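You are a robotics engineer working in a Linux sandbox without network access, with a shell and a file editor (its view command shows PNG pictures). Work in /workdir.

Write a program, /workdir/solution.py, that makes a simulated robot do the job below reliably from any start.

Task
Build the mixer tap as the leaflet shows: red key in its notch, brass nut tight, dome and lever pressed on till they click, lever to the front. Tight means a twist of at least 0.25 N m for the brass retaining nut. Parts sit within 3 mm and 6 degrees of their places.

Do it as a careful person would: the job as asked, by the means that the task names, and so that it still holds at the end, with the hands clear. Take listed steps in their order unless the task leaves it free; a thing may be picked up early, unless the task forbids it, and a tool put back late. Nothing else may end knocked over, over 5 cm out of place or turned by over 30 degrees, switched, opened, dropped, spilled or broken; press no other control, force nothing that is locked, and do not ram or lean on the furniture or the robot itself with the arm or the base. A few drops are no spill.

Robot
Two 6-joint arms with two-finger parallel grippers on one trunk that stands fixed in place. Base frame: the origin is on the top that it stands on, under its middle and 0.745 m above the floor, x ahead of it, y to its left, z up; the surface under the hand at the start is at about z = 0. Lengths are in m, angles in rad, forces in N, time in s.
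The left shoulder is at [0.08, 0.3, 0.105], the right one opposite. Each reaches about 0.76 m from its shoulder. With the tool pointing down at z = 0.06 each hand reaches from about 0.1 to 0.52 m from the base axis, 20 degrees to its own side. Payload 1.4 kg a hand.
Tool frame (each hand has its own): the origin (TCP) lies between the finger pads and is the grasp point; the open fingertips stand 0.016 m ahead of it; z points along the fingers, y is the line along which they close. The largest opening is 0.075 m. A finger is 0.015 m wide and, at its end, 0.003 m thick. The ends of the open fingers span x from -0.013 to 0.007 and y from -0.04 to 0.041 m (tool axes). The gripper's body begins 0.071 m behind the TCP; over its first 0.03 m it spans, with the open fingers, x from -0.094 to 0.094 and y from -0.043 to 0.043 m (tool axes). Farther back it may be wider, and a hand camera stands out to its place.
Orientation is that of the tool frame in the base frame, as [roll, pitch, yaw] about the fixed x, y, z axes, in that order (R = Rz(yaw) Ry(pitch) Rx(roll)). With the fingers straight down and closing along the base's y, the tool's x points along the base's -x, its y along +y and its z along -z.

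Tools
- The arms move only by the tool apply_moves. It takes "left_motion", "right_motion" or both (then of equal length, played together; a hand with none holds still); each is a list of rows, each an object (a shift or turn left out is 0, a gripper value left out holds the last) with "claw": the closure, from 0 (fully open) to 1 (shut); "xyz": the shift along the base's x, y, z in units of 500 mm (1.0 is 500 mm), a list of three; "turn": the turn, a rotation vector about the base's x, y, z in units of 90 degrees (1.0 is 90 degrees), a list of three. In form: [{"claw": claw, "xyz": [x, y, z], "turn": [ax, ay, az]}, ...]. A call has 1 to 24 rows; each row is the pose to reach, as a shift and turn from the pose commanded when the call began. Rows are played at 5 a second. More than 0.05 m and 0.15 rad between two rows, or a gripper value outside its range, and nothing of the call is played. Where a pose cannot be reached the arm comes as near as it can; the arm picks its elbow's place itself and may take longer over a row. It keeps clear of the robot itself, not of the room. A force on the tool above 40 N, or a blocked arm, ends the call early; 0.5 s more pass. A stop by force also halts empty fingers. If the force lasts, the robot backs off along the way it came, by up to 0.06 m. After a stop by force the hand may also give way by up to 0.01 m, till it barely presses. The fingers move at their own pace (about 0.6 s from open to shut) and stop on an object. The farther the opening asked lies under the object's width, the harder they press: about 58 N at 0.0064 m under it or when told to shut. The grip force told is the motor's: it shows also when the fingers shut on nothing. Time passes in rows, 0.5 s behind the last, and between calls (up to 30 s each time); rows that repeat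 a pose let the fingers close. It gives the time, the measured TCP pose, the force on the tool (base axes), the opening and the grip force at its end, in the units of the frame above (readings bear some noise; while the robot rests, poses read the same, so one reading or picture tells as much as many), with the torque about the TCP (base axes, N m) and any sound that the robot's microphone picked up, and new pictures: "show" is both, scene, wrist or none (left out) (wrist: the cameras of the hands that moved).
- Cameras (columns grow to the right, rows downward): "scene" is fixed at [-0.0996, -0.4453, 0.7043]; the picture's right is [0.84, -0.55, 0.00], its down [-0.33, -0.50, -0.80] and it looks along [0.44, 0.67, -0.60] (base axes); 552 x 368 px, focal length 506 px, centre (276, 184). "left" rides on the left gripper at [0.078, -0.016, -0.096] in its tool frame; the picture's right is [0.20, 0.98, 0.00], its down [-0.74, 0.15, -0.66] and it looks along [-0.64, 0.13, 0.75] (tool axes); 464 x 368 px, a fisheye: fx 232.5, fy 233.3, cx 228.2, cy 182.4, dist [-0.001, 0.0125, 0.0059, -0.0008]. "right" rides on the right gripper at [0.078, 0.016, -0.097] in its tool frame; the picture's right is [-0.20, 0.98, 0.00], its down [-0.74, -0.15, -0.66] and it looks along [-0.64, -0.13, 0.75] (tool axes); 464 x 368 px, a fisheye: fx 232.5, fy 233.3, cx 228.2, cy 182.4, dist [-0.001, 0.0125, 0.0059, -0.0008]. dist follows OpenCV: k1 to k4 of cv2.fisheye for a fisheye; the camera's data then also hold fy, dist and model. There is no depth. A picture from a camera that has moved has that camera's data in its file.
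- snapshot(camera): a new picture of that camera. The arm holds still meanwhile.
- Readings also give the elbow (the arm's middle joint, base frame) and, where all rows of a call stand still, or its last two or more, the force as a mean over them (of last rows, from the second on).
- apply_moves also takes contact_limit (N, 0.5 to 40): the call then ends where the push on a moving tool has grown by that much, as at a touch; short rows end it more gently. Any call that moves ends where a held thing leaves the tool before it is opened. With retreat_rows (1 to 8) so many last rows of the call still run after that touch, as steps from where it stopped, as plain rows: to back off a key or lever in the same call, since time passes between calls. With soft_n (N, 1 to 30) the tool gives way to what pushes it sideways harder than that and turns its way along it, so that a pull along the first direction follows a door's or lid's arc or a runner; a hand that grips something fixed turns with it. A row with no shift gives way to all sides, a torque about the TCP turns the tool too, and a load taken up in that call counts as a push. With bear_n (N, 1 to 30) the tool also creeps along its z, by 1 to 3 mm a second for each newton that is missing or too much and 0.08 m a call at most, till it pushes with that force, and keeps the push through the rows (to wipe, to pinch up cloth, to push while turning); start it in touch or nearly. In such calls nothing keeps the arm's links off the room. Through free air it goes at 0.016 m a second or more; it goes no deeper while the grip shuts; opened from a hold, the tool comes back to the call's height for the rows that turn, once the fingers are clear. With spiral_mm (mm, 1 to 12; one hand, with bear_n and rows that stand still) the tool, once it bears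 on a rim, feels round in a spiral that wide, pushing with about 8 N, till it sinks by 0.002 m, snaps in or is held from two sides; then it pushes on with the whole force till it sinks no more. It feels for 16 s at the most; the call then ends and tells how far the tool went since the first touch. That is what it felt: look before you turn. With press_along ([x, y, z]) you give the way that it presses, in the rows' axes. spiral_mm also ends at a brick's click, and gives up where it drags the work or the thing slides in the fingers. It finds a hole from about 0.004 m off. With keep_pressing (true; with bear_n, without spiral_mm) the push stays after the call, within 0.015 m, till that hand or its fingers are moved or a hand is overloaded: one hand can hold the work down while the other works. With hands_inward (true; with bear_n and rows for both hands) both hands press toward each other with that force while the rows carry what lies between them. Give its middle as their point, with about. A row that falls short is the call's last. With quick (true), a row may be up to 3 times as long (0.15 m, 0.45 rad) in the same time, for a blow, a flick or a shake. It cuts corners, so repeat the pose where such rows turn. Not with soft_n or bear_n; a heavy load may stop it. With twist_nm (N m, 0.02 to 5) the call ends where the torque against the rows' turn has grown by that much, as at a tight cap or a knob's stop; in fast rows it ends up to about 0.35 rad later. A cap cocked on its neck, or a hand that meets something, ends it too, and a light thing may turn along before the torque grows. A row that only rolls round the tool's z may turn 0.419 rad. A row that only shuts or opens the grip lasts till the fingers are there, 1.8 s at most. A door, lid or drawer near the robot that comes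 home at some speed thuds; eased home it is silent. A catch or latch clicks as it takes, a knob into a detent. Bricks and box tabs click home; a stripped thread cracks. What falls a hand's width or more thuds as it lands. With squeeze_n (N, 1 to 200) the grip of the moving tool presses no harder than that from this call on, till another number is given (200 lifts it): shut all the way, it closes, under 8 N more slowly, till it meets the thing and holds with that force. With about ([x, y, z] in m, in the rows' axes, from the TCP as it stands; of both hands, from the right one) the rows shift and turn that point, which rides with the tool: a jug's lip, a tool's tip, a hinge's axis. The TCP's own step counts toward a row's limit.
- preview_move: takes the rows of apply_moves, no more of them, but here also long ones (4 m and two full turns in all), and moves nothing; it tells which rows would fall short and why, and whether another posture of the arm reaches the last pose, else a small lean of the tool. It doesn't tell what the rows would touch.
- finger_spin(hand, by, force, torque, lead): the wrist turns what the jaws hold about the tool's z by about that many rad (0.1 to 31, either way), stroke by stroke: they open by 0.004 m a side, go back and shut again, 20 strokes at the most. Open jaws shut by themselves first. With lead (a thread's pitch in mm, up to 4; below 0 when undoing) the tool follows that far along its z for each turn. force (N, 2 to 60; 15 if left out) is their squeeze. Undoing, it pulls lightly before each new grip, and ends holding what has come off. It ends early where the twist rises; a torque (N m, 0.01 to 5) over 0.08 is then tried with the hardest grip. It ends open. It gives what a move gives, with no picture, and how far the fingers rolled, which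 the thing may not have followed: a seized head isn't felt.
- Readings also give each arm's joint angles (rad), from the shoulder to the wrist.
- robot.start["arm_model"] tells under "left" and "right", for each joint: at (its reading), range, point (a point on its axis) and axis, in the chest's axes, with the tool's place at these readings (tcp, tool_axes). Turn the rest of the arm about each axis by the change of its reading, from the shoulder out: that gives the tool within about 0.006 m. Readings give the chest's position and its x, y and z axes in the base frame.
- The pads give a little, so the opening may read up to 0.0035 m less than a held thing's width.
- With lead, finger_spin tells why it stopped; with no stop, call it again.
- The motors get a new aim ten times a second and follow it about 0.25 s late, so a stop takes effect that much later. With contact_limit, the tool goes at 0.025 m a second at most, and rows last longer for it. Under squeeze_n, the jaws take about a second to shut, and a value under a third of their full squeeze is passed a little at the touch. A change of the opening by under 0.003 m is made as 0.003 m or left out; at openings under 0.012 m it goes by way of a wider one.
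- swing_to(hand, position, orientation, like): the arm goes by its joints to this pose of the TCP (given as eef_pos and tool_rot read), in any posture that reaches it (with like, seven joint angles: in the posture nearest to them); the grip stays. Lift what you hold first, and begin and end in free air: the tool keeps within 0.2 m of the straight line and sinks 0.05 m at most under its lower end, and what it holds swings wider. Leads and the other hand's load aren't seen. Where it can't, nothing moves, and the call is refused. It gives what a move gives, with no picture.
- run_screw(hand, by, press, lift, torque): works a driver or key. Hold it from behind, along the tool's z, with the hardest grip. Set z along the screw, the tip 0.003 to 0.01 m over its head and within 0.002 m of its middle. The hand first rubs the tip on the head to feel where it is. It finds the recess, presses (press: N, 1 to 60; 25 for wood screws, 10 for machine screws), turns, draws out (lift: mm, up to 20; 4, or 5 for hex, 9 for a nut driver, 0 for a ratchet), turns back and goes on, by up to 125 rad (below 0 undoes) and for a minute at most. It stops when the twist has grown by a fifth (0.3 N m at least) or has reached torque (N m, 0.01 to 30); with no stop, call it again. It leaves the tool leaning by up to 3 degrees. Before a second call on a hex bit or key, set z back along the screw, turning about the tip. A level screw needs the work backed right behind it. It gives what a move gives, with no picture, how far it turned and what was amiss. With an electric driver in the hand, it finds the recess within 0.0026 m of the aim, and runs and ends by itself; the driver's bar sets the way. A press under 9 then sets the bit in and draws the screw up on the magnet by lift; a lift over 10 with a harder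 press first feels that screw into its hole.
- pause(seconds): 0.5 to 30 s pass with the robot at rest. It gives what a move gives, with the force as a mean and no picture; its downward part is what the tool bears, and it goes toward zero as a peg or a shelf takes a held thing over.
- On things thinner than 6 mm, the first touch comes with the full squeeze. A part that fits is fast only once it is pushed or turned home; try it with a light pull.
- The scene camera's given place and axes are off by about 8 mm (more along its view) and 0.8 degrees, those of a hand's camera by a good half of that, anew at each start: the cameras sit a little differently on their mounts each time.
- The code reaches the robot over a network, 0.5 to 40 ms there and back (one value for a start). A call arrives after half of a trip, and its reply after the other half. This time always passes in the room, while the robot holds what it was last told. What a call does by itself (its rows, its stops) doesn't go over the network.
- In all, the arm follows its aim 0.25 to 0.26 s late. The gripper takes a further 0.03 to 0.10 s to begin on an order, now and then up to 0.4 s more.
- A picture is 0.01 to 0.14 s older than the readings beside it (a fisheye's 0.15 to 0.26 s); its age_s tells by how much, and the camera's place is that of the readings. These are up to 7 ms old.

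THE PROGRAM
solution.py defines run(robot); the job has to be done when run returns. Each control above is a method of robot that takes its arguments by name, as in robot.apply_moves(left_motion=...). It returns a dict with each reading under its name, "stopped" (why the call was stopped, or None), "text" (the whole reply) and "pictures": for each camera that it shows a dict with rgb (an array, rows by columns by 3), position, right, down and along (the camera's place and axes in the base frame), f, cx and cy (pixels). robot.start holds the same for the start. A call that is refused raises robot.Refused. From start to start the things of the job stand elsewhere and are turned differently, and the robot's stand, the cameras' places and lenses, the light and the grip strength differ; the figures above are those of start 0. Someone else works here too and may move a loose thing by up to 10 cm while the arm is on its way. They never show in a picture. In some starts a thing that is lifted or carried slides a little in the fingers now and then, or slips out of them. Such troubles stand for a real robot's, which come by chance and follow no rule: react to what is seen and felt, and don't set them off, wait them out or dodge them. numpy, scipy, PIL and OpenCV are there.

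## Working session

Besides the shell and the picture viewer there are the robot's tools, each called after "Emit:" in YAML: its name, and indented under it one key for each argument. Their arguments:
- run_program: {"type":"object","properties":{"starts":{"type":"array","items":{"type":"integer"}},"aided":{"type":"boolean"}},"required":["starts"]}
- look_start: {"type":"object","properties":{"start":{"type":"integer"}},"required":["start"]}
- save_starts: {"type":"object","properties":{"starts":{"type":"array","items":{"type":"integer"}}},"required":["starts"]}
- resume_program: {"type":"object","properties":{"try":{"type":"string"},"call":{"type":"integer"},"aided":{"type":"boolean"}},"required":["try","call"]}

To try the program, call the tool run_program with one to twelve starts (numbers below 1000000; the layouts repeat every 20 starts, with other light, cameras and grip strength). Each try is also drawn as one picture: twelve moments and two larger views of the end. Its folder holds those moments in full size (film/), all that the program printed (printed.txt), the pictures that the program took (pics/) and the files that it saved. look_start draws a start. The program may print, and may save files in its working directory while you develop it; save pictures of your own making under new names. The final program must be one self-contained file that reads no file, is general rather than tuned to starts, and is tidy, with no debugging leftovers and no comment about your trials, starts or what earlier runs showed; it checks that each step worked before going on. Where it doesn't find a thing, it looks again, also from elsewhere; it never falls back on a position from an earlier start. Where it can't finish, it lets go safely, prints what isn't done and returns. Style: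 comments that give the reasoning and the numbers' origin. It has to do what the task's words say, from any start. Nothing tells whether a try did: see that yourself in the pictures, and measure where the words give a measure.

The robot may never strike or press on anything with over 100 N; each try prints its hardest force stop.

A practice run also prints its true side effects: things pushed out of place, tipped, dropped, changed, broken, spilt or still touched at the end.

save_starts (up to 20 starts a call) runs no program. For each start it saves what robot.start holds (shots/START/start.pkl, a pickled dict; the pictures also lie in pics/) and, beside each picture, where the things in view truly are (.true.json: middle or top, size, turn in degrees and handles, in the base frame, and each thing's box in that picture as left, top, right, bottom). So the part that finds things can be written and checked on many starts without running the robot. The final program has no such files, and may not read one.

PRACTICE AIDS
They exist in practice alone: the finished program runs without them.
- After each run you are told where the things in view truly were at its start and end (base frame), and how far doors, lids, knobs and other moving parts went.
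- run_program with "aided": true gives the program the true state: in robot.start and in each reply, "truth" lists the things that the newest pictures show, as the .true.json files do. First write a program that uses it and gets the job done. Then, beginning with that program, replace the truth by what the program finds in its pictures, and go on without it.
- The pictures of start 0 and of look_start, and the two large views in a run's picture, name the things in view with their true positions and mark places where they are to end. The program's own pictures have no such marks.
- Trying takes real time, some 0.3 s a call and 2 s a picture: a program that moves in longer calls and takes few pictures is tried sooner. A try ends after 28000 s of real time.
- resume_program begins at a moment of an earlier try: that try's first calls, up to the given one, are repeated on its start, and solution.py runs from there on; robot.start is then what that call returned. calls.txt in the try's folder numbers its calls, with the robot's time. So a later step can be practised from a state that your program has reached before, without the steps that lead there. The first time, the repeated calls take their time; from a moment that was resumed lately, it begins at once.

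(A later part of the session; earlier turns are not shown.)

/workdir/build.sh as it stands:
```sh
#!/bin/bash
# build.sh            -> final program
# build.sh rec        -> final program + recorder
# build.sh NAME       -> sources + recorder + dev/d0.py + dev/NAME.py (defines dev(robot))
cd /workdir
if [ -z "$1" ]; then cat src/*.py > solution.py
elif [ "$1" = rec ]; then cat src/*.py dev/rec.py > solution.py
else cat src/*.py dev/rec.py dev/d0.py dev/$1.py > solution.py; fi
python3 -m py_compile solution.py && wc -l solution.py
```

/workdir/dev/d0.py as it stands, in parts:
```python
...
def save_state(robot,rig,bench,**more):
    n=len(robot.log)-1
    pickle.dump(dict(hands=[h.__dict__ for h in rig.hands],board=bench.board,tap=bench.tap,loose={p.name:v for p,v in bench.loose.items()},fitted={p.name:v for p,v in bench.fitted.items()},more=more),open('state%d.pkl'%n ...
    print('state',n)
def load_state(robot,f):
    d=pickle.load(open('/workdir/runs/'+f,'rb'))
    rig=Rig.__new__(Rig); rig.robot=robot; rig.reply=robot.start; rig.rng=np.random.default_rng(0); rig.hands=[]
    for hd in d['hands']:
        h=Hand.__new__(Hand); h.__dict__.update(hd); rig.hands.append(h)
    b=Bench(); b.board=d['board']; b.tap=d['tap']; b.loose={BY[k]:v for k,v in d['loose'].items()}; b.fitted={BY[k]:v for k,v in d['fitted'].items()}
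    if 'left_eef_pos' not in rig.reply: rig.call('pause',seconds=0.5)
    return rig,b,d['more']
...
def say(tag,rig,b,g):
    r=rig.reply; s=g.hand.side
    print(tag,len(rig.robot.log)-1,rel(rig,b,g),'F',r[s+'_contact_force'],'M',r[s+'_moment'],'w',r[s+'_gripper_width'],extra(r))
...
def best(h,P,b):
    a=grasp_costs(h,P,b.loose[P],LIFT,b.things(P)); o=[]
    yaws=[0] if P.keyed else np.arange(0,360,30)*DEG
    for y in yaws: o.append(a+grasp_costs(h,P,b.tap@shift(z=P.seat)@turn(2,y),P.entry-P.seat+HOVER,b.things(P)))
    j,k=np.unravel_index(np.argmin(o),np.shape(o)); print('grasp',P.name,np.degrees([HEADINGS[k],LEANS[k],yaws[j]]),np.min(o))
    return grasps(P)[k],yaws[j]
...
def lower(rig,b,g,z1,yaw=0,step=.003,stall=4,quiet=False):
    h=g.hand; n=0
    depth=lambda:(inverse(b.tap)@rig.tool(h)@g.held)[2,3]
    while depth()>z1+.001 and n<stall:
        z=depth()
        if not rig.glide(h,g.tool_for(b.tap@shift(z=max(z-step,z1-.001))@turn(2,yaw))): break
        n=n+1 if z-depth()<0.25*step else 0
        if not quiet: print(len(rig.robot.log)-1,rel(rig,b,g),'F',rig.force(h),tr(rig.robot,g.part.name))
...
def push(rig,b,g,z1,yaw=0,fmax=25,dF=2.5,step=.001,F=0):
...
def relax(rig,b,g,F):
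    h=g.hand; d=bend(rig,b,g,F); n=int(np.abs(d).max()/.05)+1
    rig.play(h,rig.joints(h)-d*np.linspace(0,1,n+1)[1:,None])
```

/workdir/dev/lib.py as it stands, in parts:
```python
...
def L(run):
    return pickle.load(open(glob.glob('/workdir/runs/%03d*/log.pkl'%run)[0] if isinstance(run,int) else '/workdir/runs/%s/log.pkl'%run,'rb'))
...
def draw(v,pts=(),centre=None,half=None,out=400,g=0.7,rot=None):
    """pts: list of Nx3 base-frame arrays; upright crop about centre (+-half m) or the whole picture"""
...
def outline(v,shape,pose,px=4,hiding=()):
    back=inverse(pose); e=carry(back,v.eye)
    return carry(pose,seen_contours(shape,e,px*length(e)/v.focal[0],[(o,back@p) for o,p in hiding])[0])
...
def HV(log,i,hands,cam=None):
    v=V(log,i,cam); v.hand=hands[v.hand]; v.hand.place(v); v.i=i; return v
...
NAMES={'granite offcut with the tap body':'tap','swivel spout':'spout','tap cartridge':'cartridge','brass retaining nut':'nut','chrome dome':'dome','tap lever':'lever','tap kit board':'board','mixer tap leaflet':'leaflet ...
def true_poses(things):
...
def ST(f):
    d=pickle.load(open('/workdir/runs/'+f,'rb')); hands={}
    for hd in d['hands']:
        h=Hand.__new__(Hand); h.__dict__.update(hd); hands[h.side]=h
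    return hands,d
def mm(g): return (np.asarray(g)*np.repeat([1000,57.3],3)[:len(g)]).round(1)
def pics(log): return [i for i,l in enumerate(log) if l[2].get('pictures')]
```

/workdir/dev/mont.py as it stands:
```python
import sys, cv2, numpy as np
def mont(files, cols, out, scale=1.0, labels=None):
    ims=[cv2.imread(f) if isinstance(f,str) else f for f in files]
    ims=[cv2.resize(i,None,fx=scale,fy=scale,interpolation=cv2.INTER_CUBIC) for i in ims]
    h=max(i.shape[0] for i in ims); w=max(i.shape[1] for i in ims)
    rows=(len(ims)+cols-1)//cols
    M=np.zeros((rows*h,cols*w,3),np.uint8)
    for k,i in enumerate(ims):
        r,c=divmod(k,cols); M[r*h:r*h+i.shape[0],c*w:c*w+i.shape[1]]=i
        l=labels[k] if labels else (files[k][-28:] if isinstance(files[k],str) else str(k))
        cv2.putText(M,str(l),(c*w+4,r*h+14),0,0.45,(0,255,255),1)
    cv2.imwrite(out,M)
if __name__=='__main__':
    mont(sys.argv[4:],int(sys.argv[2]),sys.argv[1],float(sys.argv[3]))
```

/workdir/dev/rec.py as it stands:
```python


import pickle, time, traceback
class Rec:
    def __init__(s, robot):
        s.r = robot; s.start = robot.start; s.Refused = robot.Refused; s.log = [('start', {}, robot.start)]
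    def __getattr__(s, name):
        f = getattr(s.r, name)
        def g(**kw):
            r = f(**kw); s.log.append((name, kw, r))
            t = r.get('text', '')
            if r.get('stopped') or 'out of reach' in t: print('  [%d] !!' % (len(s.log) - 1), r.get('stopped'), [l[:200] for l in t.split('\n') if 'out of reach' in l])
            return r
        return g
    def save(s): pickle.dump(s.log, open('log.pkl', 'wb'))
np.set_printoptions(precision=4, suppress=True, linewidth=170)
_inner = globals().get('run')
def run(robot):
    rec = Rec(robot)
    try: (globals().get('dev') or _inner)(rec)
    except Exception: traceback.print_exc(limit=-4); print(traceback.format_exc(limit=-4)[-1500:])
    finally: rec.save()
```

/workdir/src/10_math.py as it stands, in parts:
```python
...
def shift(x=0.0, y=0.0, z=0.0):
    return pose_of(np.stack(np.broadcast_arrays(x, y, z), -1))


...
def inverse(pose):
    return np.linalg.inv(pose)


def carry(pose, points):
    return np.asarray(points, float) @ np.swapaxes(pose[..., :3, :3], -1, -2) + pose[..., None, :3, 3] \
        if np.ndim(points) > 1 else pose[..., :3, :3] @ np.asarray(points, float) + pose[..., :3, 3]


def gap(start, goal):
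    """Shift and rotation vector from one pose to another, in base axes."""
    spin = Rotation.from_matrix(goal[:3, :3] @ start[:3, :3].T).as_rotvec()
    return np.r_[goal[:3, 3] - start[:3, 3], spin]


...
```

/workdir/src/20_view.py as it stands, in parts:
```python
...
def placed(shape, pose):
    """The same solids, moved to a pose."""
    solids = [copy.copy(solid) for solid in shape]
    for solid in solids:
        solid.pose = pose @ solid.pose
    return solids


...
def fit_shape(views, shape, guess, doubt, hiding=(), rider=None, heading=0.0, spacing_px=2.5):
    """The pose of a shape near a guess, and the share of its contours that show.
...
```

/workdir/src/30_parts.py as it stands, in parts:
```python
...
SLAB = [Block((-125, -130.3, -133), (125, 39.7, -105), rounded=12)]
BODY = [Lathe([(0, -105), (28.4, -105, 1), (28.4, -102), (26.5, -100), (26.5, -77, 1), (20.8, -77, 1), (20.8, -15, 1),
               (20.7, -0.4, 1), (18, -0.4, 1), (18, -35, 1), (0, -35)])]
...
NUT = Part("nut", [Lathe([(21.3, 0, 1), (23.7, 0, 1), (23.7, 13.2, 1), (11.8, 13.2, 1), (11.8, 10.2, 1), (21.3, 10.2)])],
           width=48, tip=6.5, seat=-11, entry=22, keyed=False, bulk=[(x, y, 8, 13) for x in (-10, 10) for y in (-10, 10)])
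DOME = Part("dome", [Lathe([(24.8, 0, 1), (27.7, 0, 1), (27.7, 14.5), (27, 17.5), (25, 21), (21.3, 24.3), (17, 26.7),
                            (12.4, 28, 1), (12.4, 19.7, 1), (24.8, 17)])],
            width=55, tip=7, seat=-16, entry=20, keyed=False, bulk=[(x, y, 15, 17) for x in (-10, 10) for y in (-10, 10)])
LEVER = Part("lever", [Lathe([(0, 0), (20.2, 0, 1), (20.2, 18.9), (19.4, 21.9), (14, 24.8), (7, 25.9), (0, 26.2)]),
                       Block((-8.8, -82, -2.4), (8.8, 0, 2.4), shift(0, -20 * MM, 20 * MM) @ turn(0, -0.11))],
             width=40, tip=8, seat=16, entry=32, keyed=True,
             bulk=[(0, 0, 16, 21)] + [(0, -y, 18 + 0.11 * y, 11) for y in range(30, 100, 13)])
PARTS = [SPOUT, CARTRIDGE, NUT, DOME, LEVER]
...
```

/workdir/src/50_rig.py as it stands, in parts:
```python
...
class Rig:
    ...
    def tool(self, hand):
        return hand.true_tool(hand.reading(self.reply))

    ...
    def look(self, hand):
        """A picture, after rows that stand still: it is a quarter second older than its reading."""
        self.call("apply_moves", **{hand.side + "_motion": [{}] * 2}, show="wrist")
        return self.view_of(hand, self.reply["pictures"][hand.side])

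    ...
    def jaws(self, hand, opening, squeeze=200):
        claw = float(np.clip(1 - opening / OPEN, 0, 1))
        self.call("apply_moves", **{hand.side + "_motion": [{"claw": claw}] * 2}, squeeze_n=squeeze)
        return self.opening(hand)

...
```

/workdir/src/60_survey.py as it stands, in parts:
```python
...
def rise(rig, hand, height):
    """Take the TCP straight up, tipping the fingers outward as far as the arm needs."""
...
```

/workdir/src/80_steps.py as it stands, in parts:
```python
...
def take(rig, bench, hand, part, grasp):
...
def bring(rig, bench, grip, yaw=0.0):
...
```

Emit:
resume_program:
  try: "018_start2"
  call: 229
  aided: true

```text
start 2: the program ran to its end; ended at 340 s after 14 calls; force stops 0; side effects: tap nut is still touched; picture: runs/019_start2/film.png
truly, at the start (base frame, m): granite offcut with the tap body middle [0.277, 0.084, 0.078], turned 2.0 degrees; swivel spout middle [0.415, 0.421, 0.034], turned 94.0 degrees; tap cartridge middle [0.431, -0.067, 0.043], turned -99.0 degrees; brass retaining nut middle [0.405, -0.19, 0.016], turned -90.0 degrees; chrome dome middle [0.305, -0.19, 0.023], turned -90.0 degrees; tap lever middle [0.294, -0.1, 0.025], turned -90.0 degrees; tap kit board middle [0.335, 0.11, 0.032], turned -90.0 degrees; mixer tap leaflet middle [0.599, 0.114, 0.133], turned -88.0 degrees
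truly, at the end (base frame, m): granite offcut with the tap body middle [0.277, 0.084, 0.078], turned 2.0 degrees; swivel spout middle [0.279, 0.047, 0.113], turned 2.0 degrees; tap cartridge middle [0.276, 0.127, 0.143], turned 2.0 degrees; brass retaining nut middle [0.275, 0.129, 0.141], turned -100.0 degrees; chrome dome middle [0.305, -0.19, 0.023], turned -90.0 degrees; tap lever middle [0.294, -0.1, 0.025], turned -90.0 degrees; tap kit board middle [0.335, 0.11, 0.032], turned -90.0 degrees; mixer tap leaflet middle [0.599, 0.114, 0.133], turned -88.0 degrees
[   0.8   -1.6   -9.6    0.8    0.3 -156.2] [ 0.8 -0.4  0.9] [-0.05  0.2   0.11] 0.0481 ([0.275, 0.129, 0.141], -94.0, 0, [0.134, 0.148]) []
[   0.3   -1.9   -9.5    0.7    0.1 -156.6] [-0.4  0.   0.7] [-0.05  0.08  0.36] 0.0481 ([0.275, 0.129, 0.141], -94.0, 0, [0.134, 0.148]) []
[   0.2   -2.1   -9.5    0.6   -0.2 -157.6] [-0.7  0.  -0.1] [-0.09  0.19  0.53] 0.0481 ([0.275, 0.129, 0.141], -94.0, 0, [0.134, 0.148]) []
[   0.1   -2.3   -9.5    0.4   -0.4 -159.2] [ 0.2  1.  -0.4] [-0.05  0.29  0.59] 0.0481 ([0.275, 0.129, 0.141], -96.0, 0, [0.134, 0.148]) []
[   0.1   -2.3   -9.6    0.6   -0.5 -161.1] [-0.3  0.9  0.5] [-0.04  0.24  0.68] 0.0481 ([0.275, 0.129, 0.141], -97.0, 0, [0.134, 0.148]) []
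[   0.1   -2.7   -9.7    0.7   -0.8 -163. ] [ 0.2  1.2 -0.2] [0.02 0.26 0.71] 0.0481 ([0.275, 0.129, 0.141], -98.0, 0, [0.134, 0.148]) []
[  -0.1   -3.2   -9.6    1.1   -0.6 -165.3] [0.2 1.7 0.5] [-0.08  0.21  0.66] 0.0481 ([0.275, 0.129, 0.141], -98.0, 0, [0.134, 0.148]) []
[  -0.3   -3.8   -9.5    1.2   -1.  -167.8] [0.5 2.9 0.2] [0.03 0.33 0.53] 0.0481 ([0.275, 0.129, 0.141], -98.0, 0, [0.134, 0.148]) []
[  -0.6   -4.2   -9.5    1.4   -1.4 -171.2] [1.4 1.  1.9] [0.08 0.45 0.38] 0.0478 ([0.275, 0.129, 0.141], -98.0, 0, [0.134, 0.148]) []
[  -1.    -4.7   -9.5    1.4   -1.7 -173.3] [-1.   2.2 -0.1] [-0.05  0.26  0.37] 0.0476 ([0.275, 0.129, 0.141], -98.0, 0, [0.134, 0.148]) []
[  -1.4   -5.3   -9.5    1.1   -1.8 -175. ] [-0.3  2.   0.6] [0.   0.2  0.45] 0.0476 ([0.275, 0.129, 0.141], -98.0, 0, [0.134, 0.148]) []
[  -1.6   -5.7   -9.5    1.2   -1.8 -176.5] [-0.7  2.2  0.2] [-0.05  0.15  0.54] 0.0476 ([0.275, 0.129, 0.141], -98.0, 0, [0.134, 0.148]) []
[  -2.    -6.    -9.6    1.3   -1.8 -177.5] [0.9 1.9 0.6] [-0.07  0.1   0.75] 0.0476 ([0.275, 0.129, 0.141], -99.0, 0, [0.134, 0.148]) []
[  -2.2   -6.    -9.8    1.2   -1.8 -179.4] [-1.1  2.6  0.1] [-0.1   0.13  0.84] 0.0476 ([0.275, 0.129, 0.141], -100.0, 0, [0.134, 0.148]) []
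```

```bash
cd /workdir
sed -i 's/print(len(rig.robot.log)-1,F,rel(rig,b,g),.F.,rig.force(h),.room %.2f.%joint_room(rig.joints(h)),tr(rig.robot,g.part.name))/print(len(rig.robot.log)-1,F,rel(rig,b,g),rig.force(h),tr(rig.robot,g.part.name),extra(rig.reply))/' dev/d0.py
cat > dev/m4.py <<'E'
def dev(robot):
    rig,b,more=load_state(robot,'018_start2/state21.pkl'); h=rig.hands[0]
    rig.jaws(h,NUT.gape); b.fitted[NUT]=shift(z=-.01); rise(rig,h,.22)
    G,y=best(h,DOME,b); g=take(rig,b,h,DOME,G); bring(rig,b,g,y); say('over',rig,b,g)
    save_state(robot,rig,b,held=g.held,yaw=y)
    lower(rig,b,g,-.03,y,stall=2)
    rig.look(h)
    save_state(robot,rig,b,held=g.held,yaw=y)
    F=push(rig,b,g,-.022,y)
    rig.look(h); relax(rig,b,g,F)
    save_state(robot,rig,b,held=g.held,yaw=y)
E
./build.sh m4
```

```text
1190 solution.py
```

Emit:
resume_program:
  try: "018_start2"
  call: 229
  aided: true

```text
start 2: the program ran to its end; ended at 381 s after 60 calls; force stops 0; side effects: tap dome is still touched; picture: runs/020_start2/film.png
truly, at the start (base frame, m): granite offcut with the tap body middle [0.277, 0.084, 0.078], turned 2.0 degrees; swivel spout middle [0.415, 0.421, 0.034], turned 94.0 degrees; tap cartridge middle [0.431, -0.067, 0.043], turned -99.0 degrees; brass retaining nut middle [0.405, -0.19, 0.016], turned -90.0 degrees; chrome dome middle [0.305, -0.19, 0.023], turned -90.0 degrees; tap lever middle [0.294, -0.1, 0.025], turned -90.0 degrees; tap kit board middle [0.335, 0.11, 0.032], turned -90.0 degrees; mixer tap leaflet middle [0.599, 0.114, 0.133], turned -88.0 degrees
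truly, at the end (base frame, m): granite offcut with the tap body middle [0.277, 0.084, 0.078], turned 2.0 degrees; swivel spout middle [0.279, 0.047, 0.113], turned 2.0 degrees; tap cartridge middle [0.276, 0.127, 0.143], turned 2.0 degrees; chrome dome middle [0.275, 0.129, 0.144], turned -89.0 degrees; tap lever middle [0.294, -0.1, 0.025], turned -90.0 degrees; tap kit board middle [0.335, 0.11, 0.032], turned -90.0 degrees; mixer tap leaflet middle [0.599, 0.114, 0.133], turned -88.0 degrees
0.    0.1 -89.9] F [ 1.4 -0.4  1. ] ([0.276, 0.129, 0.176], -88.0, 1, [0.161, 0.191])
37 [  0.2  -0.5  15.6   0.2  -0.3 -90. ] F [ 4.  -2.9  3.5] ([0.276, 0.129, 0.173], -88.0, 1, [0.158, 0.187])
38 [ -0.2   0.7  13.6   0.   -0.3 -90. ] F [ 0.3 -0.8  2.2] ([0.276, 0.129, 0.171], -88.0, 1, [0.156, 0.186])
39 [ -0.5  -0.1  11.8   0.1  -0.2 -90.1] F [-0.6  1.5 -0.6] ([0.276, 0.129, 0.169], -88.0, 1, [0.154, 0.184])
40 [ -0.1   0.3   8.    0.1  -0.1 -90. ] F [0.1 0.  1.4] ([0.276, 0.129, 0.166], -88.0, 1, [0.151, 0.18])
41 [  0.7   0.1   5.2  -0.   -0.1 -90. ] F [ 0.2 -0.7  0.5] ([0.277, 0.129, 0.163], -88.0, 1, [0.148, 0.177])
42 [  0.5  -0.4   4.6   0.1  -0.2 -90. ] F [-2.7  2.7 -2.2] ([0.277, 0.128, 0.162], -88.0, 1, [0.147, 0.177])
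43 [  0.4  -1.    4.5  -0.1  -0.3 -90. ] F [-0.5  0.4  2.9] ([0.277, 0.128, 0.162], -88.0, 1, [0.147, 0.177])
state 44
45 2.5 [  0.   -1.1   4.   -0.2  -0.3 -90.2] [ 0.3 -0.3  6.5] ([0.277, 0.128, 0.162], -88.0, 1, [0.147, 0.177]) []
46 5.0 [  0.3  -0.3   3.4  -0.3  -0.3 -89.8] [ 2.6 -1.7 10.6] ([0.277, 0.128, 0.162], -88.0, 2, [0.147, 0.177]) []
47 7.5 [ -2.6   0.4 -12.   -0.3   2.5 -90.1] [-1.5  1.9  2.2] ([0.276, 0.128, 0.146], -89.0, 5, [0.129, 0.163]) []
48 7.5 [ -1.8   1.1 -12.2  -0.1   0.9 -90.1] [ 1.6 -2.7  4.6] ([0.275, 0.129, 0.146], -89.0, 3, [0.129, 0.162]) []
49 10.0 [ -1.5   1.3 -13.5  -0.   -0.1 -89.9] [ 0.6 -0.5  8.8] ([0.275, 0.129, 0.145], -89.0, 3, [0.129, 0.161]) []
50 10.0 [ -1.2   1.3 -13.8  -0.    0.  -90.2] [-1.4  0.8  8.2] ([0.276, 0.129, 0.145], -89.0, 3, [0.129, 0.161]) []
51 12.5 [ -1.6   1.2 -14.7  -0.1   0.3 -90.2] [-1.7  1.7  9.8] ([0.276, 0.129, 0.144], -89.0, 2, [0.129, 0.16]) []
52 15.0 [ -1.8   1.7 -15.4  -0.3   0.4 -90. ] [-3.   0.7 14.3] ([0.276, 0.129, 0.144], -89.0, 2, [0.129, 0.16]) []
53 17.5 [ -2.1   1.4 -16.8  -0.3   0.8 -90. ] [-2.1  1.7 18.3] ([0.276, 0.129, 0.144], -89.0, 2, [0.129, 0.16]) []
54 17.5 [ -2.7   0.6 -18.7  -0.1   0.7 -89.6] [-0.8  1.9 18. ] ([0.275, 0.129, 0.144], -89.0, 0, [0.129, 0.158]) ['heard: snap']
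55 17.5 [ -1.8   1.7 -19.   -0.2   0.3 -89.5] [-1.7  1.1 19.7] ([0.275, 0.129, 0.144], -89.0, 0, [0.129, 0.158]) []
56 20.0 [ -3.9   1.5 -21.5  -0.1   0.7 -89.8] [-2.   3.2 24.2] ([0.275, 0.129, 0.144], -89.0, 0, [0.129, 0.158]) []
57 20.0 [ -3.1   2.3 -21.5  -0.2   0.8 -89.7] [-4.5  1.7 24.4] ([0.275, 0.129, 0.144], -89.0, 0, [0.129, 0.158]) []
58 22.5 [ -3.    2.5 -22.4  -0.2   0.8 -90.1] [-5.8  3.2 27.9] ([0.275, 0.129, 0.144], -89.0, 0, [0.129, 0.158]) []
state 60
```

```bash
cd /workdir && cut -c1-190 runs/020_start2/printed.txt
```

```text
grasp dome [ 37.5  23.  270. ] 3.2890790352479544
  see dome [0.3 0.  3.3 0.  0.  0. ] 0.48
  see dome [ 0.  -0.  -0.6  0.   0.   0. ] 0.38
  see dome [ 0.  -0.2 -0.1  0.   0.   0. ] 0.35
  width 0.0546 [-0.3  0.7  0.  -0.  -0.4  0. ]
  held [ 0.4  0.2 -0.3  0.  -1.3 -0. ] 0.39
  tap [ 1.9 -0.9 -0.2 -0.4 -0.3  0.1] 0.51
  tap [-0.7 -0.6 -0.2 -0.1  0.  -0.1] 0.55
  tap [ 0.5  0.6 -0.2  0.1  0.1  0.2] 0.54
over 34 [  0.9   0.2  23.9   0.    0.3 -89.9] F [-3.5, 1.7, -4.9] M [-0.05, -0.05, 0.0] w 0.0546 []
state 34
35 [  0.2  -0.9  21.7  -0.    0.  -90.1] F [1.  0.3 2.8] ([0.277, 0.129, 0.179], -88.0, 1, [0.164, 0.194])
36 [  0.4   0.2  18.6   0.    0.1 -89.9] F [ 1.4 -0.4  1. ] ([0.276, 0.129, 0.176], -88.0, 1, [0.161, 0.191])
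37 [  0.2  -0.5  15.6   0.2  -0.3 -90. ] F [ 4.  -2.9  3.5] ([0.276, 0.129, 0.173], -88.0, 1, [0.158, 0.187])
38 [ -0.2   0.7  13.6   0.   -0.3 -90. ] F [ 0.3 -0.8  2.2] ([0.276, 0.129, 0.171], -88.0, 1, [0.156, 0.186])
39 [ -0.5  -0.1  11.8   0.1  -0.2 -90.1] F [-0.6  1.5 -0.6] ([0.276, 0.129, 0.169], -88.0, 1, [0.154, 0.184])
40 [ -0.1   0.3   8.    0.1  -0.1 -90. ] F [0.1 0.  1.4] ([0.276, 0.129, 0.166], -88.0, 1, [0.151, 0.18])
41 [  0.7   0.1   5.2  -0.   -0.1 -90. ] F [ 0.2 -0.7  0.5] ([0.277, 0.129, 0.163], -88.0, 1, [0.148, 0.177])
42 [  0.5  -0.4   4.6   0.1  -0.2 -90. ] F [-2.7  2.7 -2.2] ([0.277, 0.128, 0.162], -88.0, 1, [0.147, 0.177])
43 [  0.4  -1.    4.5  -0.1  -0.3 -90. ] F [-0.5  0.4  2.9] ([0.277, 0.128, 0.162], -88.0, 1, [0.147, 0.177])
state 44
45 2.5 [  0.   -1.1   4.   -0.2  -0.3 -90.2] [ 0.3 -0.3  6.5] ([0.277, 0.128, 0.162], -88.0, 1, [0.147, 0.177]) []
46 5.0 [  0.3  -0.3   3.4  -0.3  -0.3 -89.8] [ 2.6 -1.7 10.6] ([0.277, 0.128, 0.162], -88.0, 2, [0.147, 0.177]) []
47 7.5 [ -2.6   0.4 -12.   -0.3   2.5 -90.1] [-1.5  1.9  2.2] ([0.276, 0.128, 0.146], -89.0, 5, [0.129, 0.163]) []
48 7.5 [ -1.8   1.1 -12.2  -0.1   0.9 -90.1] [ 1.6 -2.7  4.6] ([0.275, 0.129, 0.146], -89.0, 3, [0.129, 0.162]) []
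49 10.0 [ -1.5   1.3 -13.5  -0.   -0.1 -89.9] [ 0.6 -0.5  8.8] ([0.275, 0.129, 0.145], -89.0, 3, [0.129, 0.161]) []
50 10.0 [ -1.2   1.3 -13.8  -0.    0.  -90.2] [-1.4  0.8  8.2] ([0.276, 0.129, 0.145], -89.0, 3, [0.129, 0.161]) []
51 12.5 [ -1.6   1.2 -14.7  -0.1   0.3 -90.2] [-1.7  1.7  9.8] ([0.276, 0.129, 0.144], -89.0, 2, [0.129, 0.16]) []
52 15.0 [ -1.8   1.7 -15.4  -0.3   0.4 -90. ] [-3.   0.7 14.3] ([0.276, 0.129, 0.144], -89.0, 2, [0.129, 0.16]) []
53 17.5 [ -2.1   1.4 -16.8  -0.3   0.8 -90. ] [-2.1  1.7 18.3] ([0.276, 0.129, 0.144], -89.0, 2, [0.129, 0.16]) []
54 17.5 [ -2.7   0.6 -18.7  -0.1   0.7 -89.6] [-0.8  1.9 18. ] ([0.275, 0.129, 0.144], -89.0, 0, [0.129, 0.158]) ['heard: snap']
55 17.5 [ -1.8   1.7 -19.   -0.2   0.3 -89.5] [-1.7  1.1 19.7] ([0.275, 0.129, 0.144], -89.0, 0, [0.129, 0.158]) []
56 20.0 [ -3.9   1.5 -21.5  -0.1   0.7 -89.8] [-2.   3.2 24.2] ([0.275, 0.129, 0.144], -89.0, 0, [0.129, 0.158]) []
57 20.0 [ -3.1   2.3 -21.5  -0.2   0.8 -89.7] [-4.5  1.7 24.4] ([0.275, 0.129, 0.144], -89.0, 0, [0.129, 0.158]) []
58 22.5 [ -3.    2.5 -22.4  -0.2   0.8 -90.1] [-5.8  3.2 27.9] ([0.275, 0.129, 0.144], -89.0, 0, [0.129, 0.158]) []
state 60
```

```bash
cd /workdir
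sed -i 's/seat=-11, entry=22/seat=-10, entry=22/; s/seat=-16, entry=20/seat=-15, entry=20/' src/30_parts.py
cat > /tmp/v.py <<'E'
exec(open('/workdir/dev/lib.py').read())
BY={p.name:p for p in PARTS}
ims=[]
for run,st,i,P,z in ((16,'016_start2/state63.pkl',63,NUT,-4),(18,'018_start2/state21.pkl',21,NUT,-10),(20,'020_start2/state34.pkl',33,DOME,None),(20,'020_start2/state44.pkl',44,DOME,3.4)):
    log=L(run); hands,d=ST(st); i=max(k for k in pics(log) if k<=i); v=HV(log,i,hands,'left')
    sh=SLAB+BODY+[s for k,p in d['fitted'].items() for s in placed(BY[k].shape,p)]
    held=d['more']['held']; part=v.tool@held
    t1,s1=fit_shape([v],sh,d['tap'],[.003,.003,.003,.005,.005,.01],[(P.shape,part)])
    p1,s2=fit_shape([v],P.shape,part,[.002,.002,.002,.02,.02,0])
    print(run,i,'tap',mm(t1[:3,3]),mm(gap(d['tap'],t1)),round(s1,2),'part',mm(gap(part,p1)),round(s2,2),'rel',mm((inverse(t1)@p1)[:3,3]),z)
    ims.append(draw(v,[outline(v,sh,t1,hiding=[(P.shape,p1)]),outline(v,P.shape,p1)],carry(t1,(0,0,-.015)),.065,out=520))
cv2.imwrite('/workdir/viz/a.png',np.vstack([np.hstack(ims[:2]),np.hstack(ims[2:])]))
cv2.imwrite('/workdir/viz/b.png',draw(v,[outline(v,sh,t1,hiding=[(P.shape,p1)])],out=800))
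E
OMP_NUM_THREADS=1 python3 /tmp/v.py
```

```text
16 63 tap [275.2 129.3 140.8] [-0.9  0.6 -0.6  0.2  0.  -0.2] 0.59 part [-0.7  0.4  0.2  0.2  0.5  0. ] 0.46 rel [-1.2  1.4 -3.7] -4
18 21 tap [275.6 128.8 142.4] [ 1.4 -1.7  1.   0.  -0.   0.6] 0.6 part [-0.7  1.2  0.6  0.8  0.7  0. ] 0.43 rel [-1.   2.  -9.8] -10
20 29 tap [276.  129.5 140.7] [ 0. -0.  0.  0.  0.  0.] 0.54 part [-1.   0.8  0.7  0.   0.1  0. ] 0.57 rel [-0.5 -0.4 26.3] None
20 44 tap [275.2 129.6 140.4] [-0.8  0.1 -0.3 -0.1 -0.1 -0.2] 0.55 part [-0.1  1.   0.8  0.7 -0.8  0. ] 0.53 rel [ 1.1 -0.2  5.6] 3.4
```

View /workdir/viz/a.png

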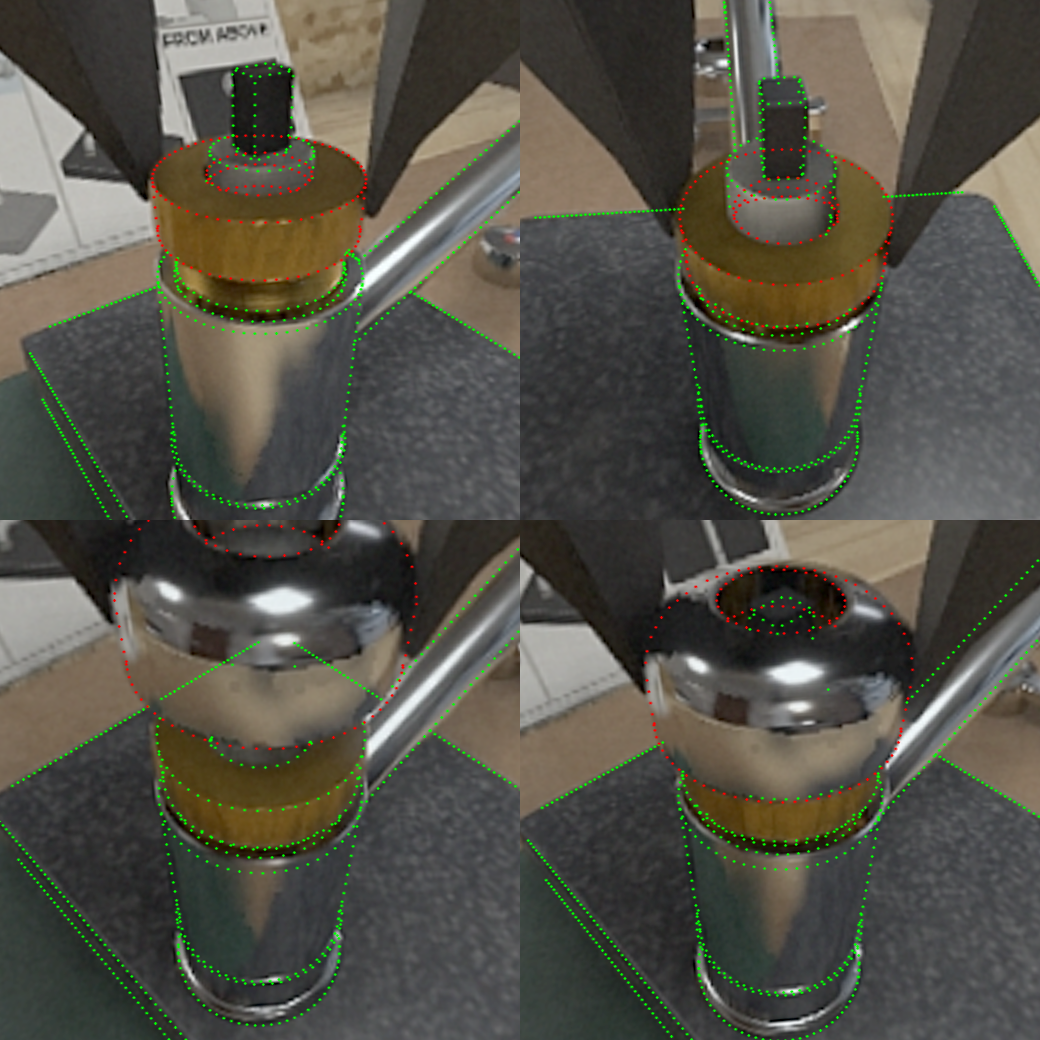

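```bash
cd /workdir && cat > dev/m4.py <<'E'
def dev(robot):
    rig,b,more=load_state(robot,'020_start2/state60.pkl'); h=rig.hands[0]
    rig.jaws(h,DOME.gape); b.fitted[DOME]=shift(z=-.015); rise(rig,h,.22)
    G,y=best(h,LEVER,b); g=take(rig,b,h,LEVER,G); bring(rig,b,g,y); say('over',rig,b,g)
    save_state(robot,rig,b,held=g.held,yaw=y)
    lower(rig,b,g,.005,y,stall=3,step=.002)
    rig.look(h)
    save_state(robot,rig,b,held=g.held,yaw=y)
    F=push(rig,b,g,.005,y,fmax=20)
    rig.look(h); relax(rig,b,g,F)
    save_state(robot,rig,b,held=g.held,yaw=y)
E
./build.sh m4
```

```text
1190 solution.py
```

Emit:
resume_program:
  try: "020_start2"
  call: 289
  aided: true

```text
start 2: the program ran to its end; ended at 435 s after 54 calls; force stops 0; side effects: tap lever is still touched; picture: runs/021_start2/film.png
truly, at the start (base frame, m): granite offcut with the tap body middle [0.277, 0.084, 0.078], turned 2.0 degrees; swivel spout middle [0.415, 0.421, 0.034], turned 94.0 degrees; tap cartridge middle [0.431, -0.067, 0.043], turned -99.0 degrees; brass retaining nut middle [0.405, -0.19, 0.016], turned -90.0 degrees; chrome dome middle [0.305, -0.19, 0.023], turned -90.0 degrees; tap lever middle [0.294, -0.1, 0.025], turned -90.0 degrees; tap kit board middle [0.335, 0.11, 0.032], turned -90.0 degrees; mixer tap leaflet middle [0.599, 0.114, 0.133], turned -88.0 degrees
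truly, at the end (base frame, m): granite offcut with the tap body middle [0.278, 0.084, 0.077], turned 2.0 degrees; swivel spout middle [0.279, 0.047, 0.113], turned 2.0 degrees; tap cartridge middle [0.276, 0.127, 0.143], turned 2.0 degrees; chrome dome middle [0.276, 0.129, 0.144], turned -89.0 degrees; tap lever middle [0.292, 0.086, 0.181], turned 18.0 degrees; tap kit board middle [0.335, 0.11, 0.032], turned -90.0 degrees; mixer tap leaflet middle [0.599, 0.114, 0.133], turned -88.0 degrees
.4
  see lever [1.9 1.1 0.9 0.  0.  0.2] 0.37
  width 0.04 [ 0.7 -0.2  0.6  0.2  0.2  0.2]
  held [-1.   0.3 -1.   1.2  0.3  3.1] 0.27
  tap [ 0.8  1.   1.4 -0.2 -0.1 -0.3] 0.52
  tap [ 0.5 -0.7 -0.9 -0.1 -0.1 -0.3] 0.52
  tap [-0.1 -0.5 -0.5 -0.  -0.1 -0.2] 0.49
over 31 [ 0.4 -0.  37.  -0.1 -0.2  0.2] F [1.4, -0.3, -0.8] M [0.03, 0.04, -0.01] w 0.04 []
state 31
32 [ 0.3 -0.8 36.  -0.  -0.1 -0.1] F [-0.1 -1.2  0.5] ([0.289, 0.09, 0.194], 17.0, 0, [0.178, 0.21])
33 [-0.5  0.5 33.6  0.1  0.  -0.1] F [ 2.1 -1.9  1.2] ([0.288, 0.09, 0.191], 16.0, 0, [0.175, 0.207])
34 [-1.2  0.  32.8 -0.1  0.1 -0.1] F [ 0.3 -0.1 -0.7] ([0.288, 0.09, 0.191], 16.0, 0, [0.175, 0.207])
35 [-0.9  0.4 32.7 -0.2  0.2 -0.1] F [-0.2  0.2  1.6] ([0.288, 0.09, 0.191], 16.0, 0, [0.175, 0.207])
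36 [-0.7  0.6 32.4 -0.2  0.2 -0.1] F [0.  0.3 3.9] ([0.287, 0.09, 0.191], 16.0, 0, [0.175, 0.207])
37 [-0.8  0.4 32.2 -0.1 -0.   0. ] F [ 1.3 -0.3  6. ] ([0.287, 0.09, 0.191], 16.0, 0, [0.174, 0.207])
state 38
39 2.5 [-0.6  1.3 31.6 -0.3 -0.2 -0.1] [-3.9  2.8  2. ] ([0.287, 0.09, 0.191], 16.0, 1, [0.174, 0.207]) []
40 5.0 [-1.1  1.1 31.2 -0.2 -0.1  0. ] [-3.1  0.1  9.7] ([0.287, 0.09, 0.191], 16.0, 1, [0.174, 0.207]) []
41 7.5 [-1.5  1.1 30.9  0.1 -0.1 -0.1] [-3.8  1.4 11.1] ([0.287, 0.09, 0.19], 16.0, 1, [0.174, 0.206]) []
42 10.0 [-1.5  0.8 29.4  0.2  0.1  0. ] [-3.1  2.6 16. ] ([0.287, 0.09, 0.19], 16.0, 1, [0.174, 0.206]) []
43 10.0 [-1.1  0.7 28.9  0.2  0.2 -0. ] [-3.6  1.6 17.5] ([0.287, 0.09, 0.19], 16.0, 1, [0.174, 0.206]) []
44 12.5 [-1.2  0.8 27.2  0.2  0.4 -0.1] [-3.5  2.2 19.3] ([0.287, 0.09, 0.191], 16.0, 1, [0.174, 0.207]) []
45 12.5 [-1.   0.7 26.9  0.2  0.4 -0.1] [-5.2  2.8 20.5] ([0.287, 0.09, 0.191], 16.0, 1, [0.174, 0.207]) []
46 15.0 [-2.1  1.5 25.1  0.5  0.5 -0.1] [-4.7  2.9 22.9] ([0.287, 0.09, 0.191], 16.0, 1, [0.174, 0.207]) []
47 15.0 [-1.9  1.6 24.6  0.1  0.1 -0.1] [-5.   3.7 24.3] ([0.287, 0.09, 0.19], 16.0, 1, [0.174, 0.207]) []
48 17.5 [-1.8  1.6 23.6 -0.   0.2 -0.2] [-5.7  3.3 27.5] ([0.287, 0.089, 0.19], 16.0, 0, [0.175, 0.206]) []
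49 17.5 [ 0.5 -0.3 22.   0.   0.  -0.1] [-6.4  4.5 26.7] ([0.29, 0.088, 0.184], 17.0, 12, [0.156, 0.211]) []
50 17.5 [ 0.9 -0.7 21.7 -0.1  0.  -0.1] [-6.2  3.9 28.5] ([0.29, 0.088, 0.182], 17.0, 15, [0.152, 0.212]) []
51 20.0 [ 0.6 -1.1 21.1 -0.3 -0.1  0.1] [-5.   2.6 32.4] ([0.29, 0.088, 0.181], 17.0, 15, [0.151, 0.212]) []
52 20.0 [ 0.9 -1.2 20.9 -0.3 -0.1  0.2] [-5.9  4.  31.6] ([0.291, 0.087, 0.181], 17.0, 16, [0.15, 0.212]) []
state 54
```

```bash
cd /workdir && cut -c1-190 runs/021_start2/printed.txt | head -22
```

```text
grasp lever [322.5  23.    0. ] 3.1816417529310552
  see lever [-4.3 -2.3 -0.   0.   0.  -0.6] 0.41
  see lever [-0.4 -0.2 -0.3  0.   0.   0.1] 0.4
  see lever [1.9 1.1 0.9 0.  0.  0.2] 0.37
  width 0.04 [ 0.7 -0.2  0.6  0.2  0.2  0.2]
  held [-1.   0.3 -1.   1.2  0.3  3.1] 0.27
  tap [ 0.8  1.   1.4 -0.2 -0.1 -0.3] 0.52
  tap [ 0.5 -0.7 -0.9 -0.1 -0.1 -0.3] 0.52
  tap [-0.1 -0.5 -0.5 -0.  -0.1 -0.2] 0.49
over 31 [ 0.4 -0.  37.  -0.1 -0.2  0.2] F [1.4, -0.3, -0.8] M [0.03, 0.04, -0.01] w 0.04 []
state 31
32 [ 0.3 -0.8 36.  -0.  -0.1 -0.1] F [-0.1 -1.2  0.5] ([0.289, 0.09, 0.194], 17.0, 0, [0.178, 0.21])
33 [-0.5  0.5 33.6  0.1  0.  -0.1] F [ 2.1 -1.9  1.2] ([0.288, 0.09, 0.191], 16.0, 0, [0.175, 0.207])
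34 [-1.2  0.  32.8 -0.1  0.1 -0.1] F [ 0.3 -0.1 -0.7] ([0.288, 0.09, 0.191], 16.0, 0, [0.175, 0.207])
35 [-0.9  0.4 32.7 -0.2  0.2 -0.1] F [-0.2  0.2  1.6] ([0.288, 0.09, 0.191], 16.0, 0, [0.175, 0.207])
36 [-0.7  0.6 32.4 -0.2  0.2 -0.1] F [0.  0.3 3.9] ([0.287, 0.09, 0.191], 16.0, 0, [0.175, 0.207])
37 [-0.8  0.4 32.2 -0.1 -0.   0. ] F [ 1.3 -0.3  6. ] ([0.287, 0.09, 0.191], 16.0, 0, [0.174, 0.207])
state 38
39 2.5 [-0.6  1.3 31.6 -0.3 -0.2 -0.1] [-3.9  2.8  2. ] ([0.287, 0.09, 0.191], 16.0, 1, [0.174, 0.207]) []
40 5.0 [-1.1  1.1 31.2 -0.2 -0.1  0. ] [-3.1  0.1  9.7] ([0.287, 0.09, 0.191], 16.0, 1, [0.174, 0.207]) []
41 7.5 [-1.5  1.1 30.9  0.1 -0.1 -0.1] [-3.8  1.4 11.1] ([0.287, 0.09, 0.19], 16.0, 1, [0.174, 0.206]) []
42 10.0 [-1.5  0.8 29.4  0.2  0.1  0. ] [-3.1  2.6 16. ] ([0.287, 0.09, 0.19], 16.0, 1, [0.174, 0.206]) []
```

```bash
cd /workdir && cat > /tmp/v.py <<'E'
exec(open('/workdir/dev/lib.py').read())
log=L(21); last=None
for i,l in enumerate(log[:33]):
    for t in l[2].get('truth',[]):
        if NAMES.get(t['name'])=='lever':
            s=str([t['centre'],t['yaw'],t.get('tilt'),t.get('foot_top_z')])
            if last!=s: print(i,s,l[2]['left_gripper_width'])
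            last=s
hands,d=ST('021_start2/state31.pkl'); ims=[]; print(pics(log))
for i in [pics(log)[k] for k in (1,3,4,7)]:
    v=HV(log,i,hands,'left'); T=true_poses(log[i][2]['truth'])['lever']
    ims.append(draw(v,[outline(v,LEVER.shape,T),outline(v,LEVER.shape,v.tool@d['more']['held']) if i>15 else []],carry(T,(0,-.02,.015)),.06,out=500))
cv2.imwrite('/workdir/viz/a.png',np.vstack([np.hstack(ims[:2]),np.hstack(ims[2:])]))
E
OMP_NUM_THREADS=1 python3 /tmp/v.py
```

```text
0 [[0.294, -0.1, 0.025], -90.0, 0, [0.009, 0.04]] 0.0546
10 [[0.294, -0.101, 0.025], -89.0, 0, [0.009, 0.04]] 0.0595
13 [[0.294, -0.103, 0.025], -87.0, 0, [0.009, 0.04]] 0.0595
17 [[0.293, -0.11, 0.025], -79.0, 0, [0.009, 0.041]] 0.04
18 [[0.293, -0.11, 0.07], -79.0, 0, [0.054, 0.086]] 0.04
19 [[0.293, -0.111, 0.07], -79.0, 0, [0.054, 0.086]] 0.04
20 [[0.284, 0.09, 0.215], 17.0, 1, [0.198, 0.232]] 0.04
22 [[0.289, 0.092, 0.2], 17.0, 0, [0.184, 0.216]] 0.04
23 [[0.288, 0.092, 0.2], 17.0, 0, [0.184, 0.216]] 0.04
24 [[0.289, 0.091, 0.201], 17.0, 0, [0.185, 0.217]] 0.04
25 [[0.29, 0.091, 0.201], 17.0, 0, [0.185, 0.217]] 0.04
26 [[0.289, 0.09, 0.201], 17.0, 0, [0.185, 0.217]] 0.04
28 [[0.288, 0.091, 0.195], 17.0, 0, [0.179, 0.21]] 0.04
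29 [[0.288, 0.09, 0.195], 17.0, 0, [0.179, 0.21]] 0.04
30 [[0.289, 0.09, 0.195], 17.0, 1, [0.179, 0.211]] 0.04
32 [[0.289, 0.09, 0.194], 17.0, 0, [0.178, 0.21]] 0.04
[5, 8, 11, 19, 21, 27, 31, 38, 53]
```

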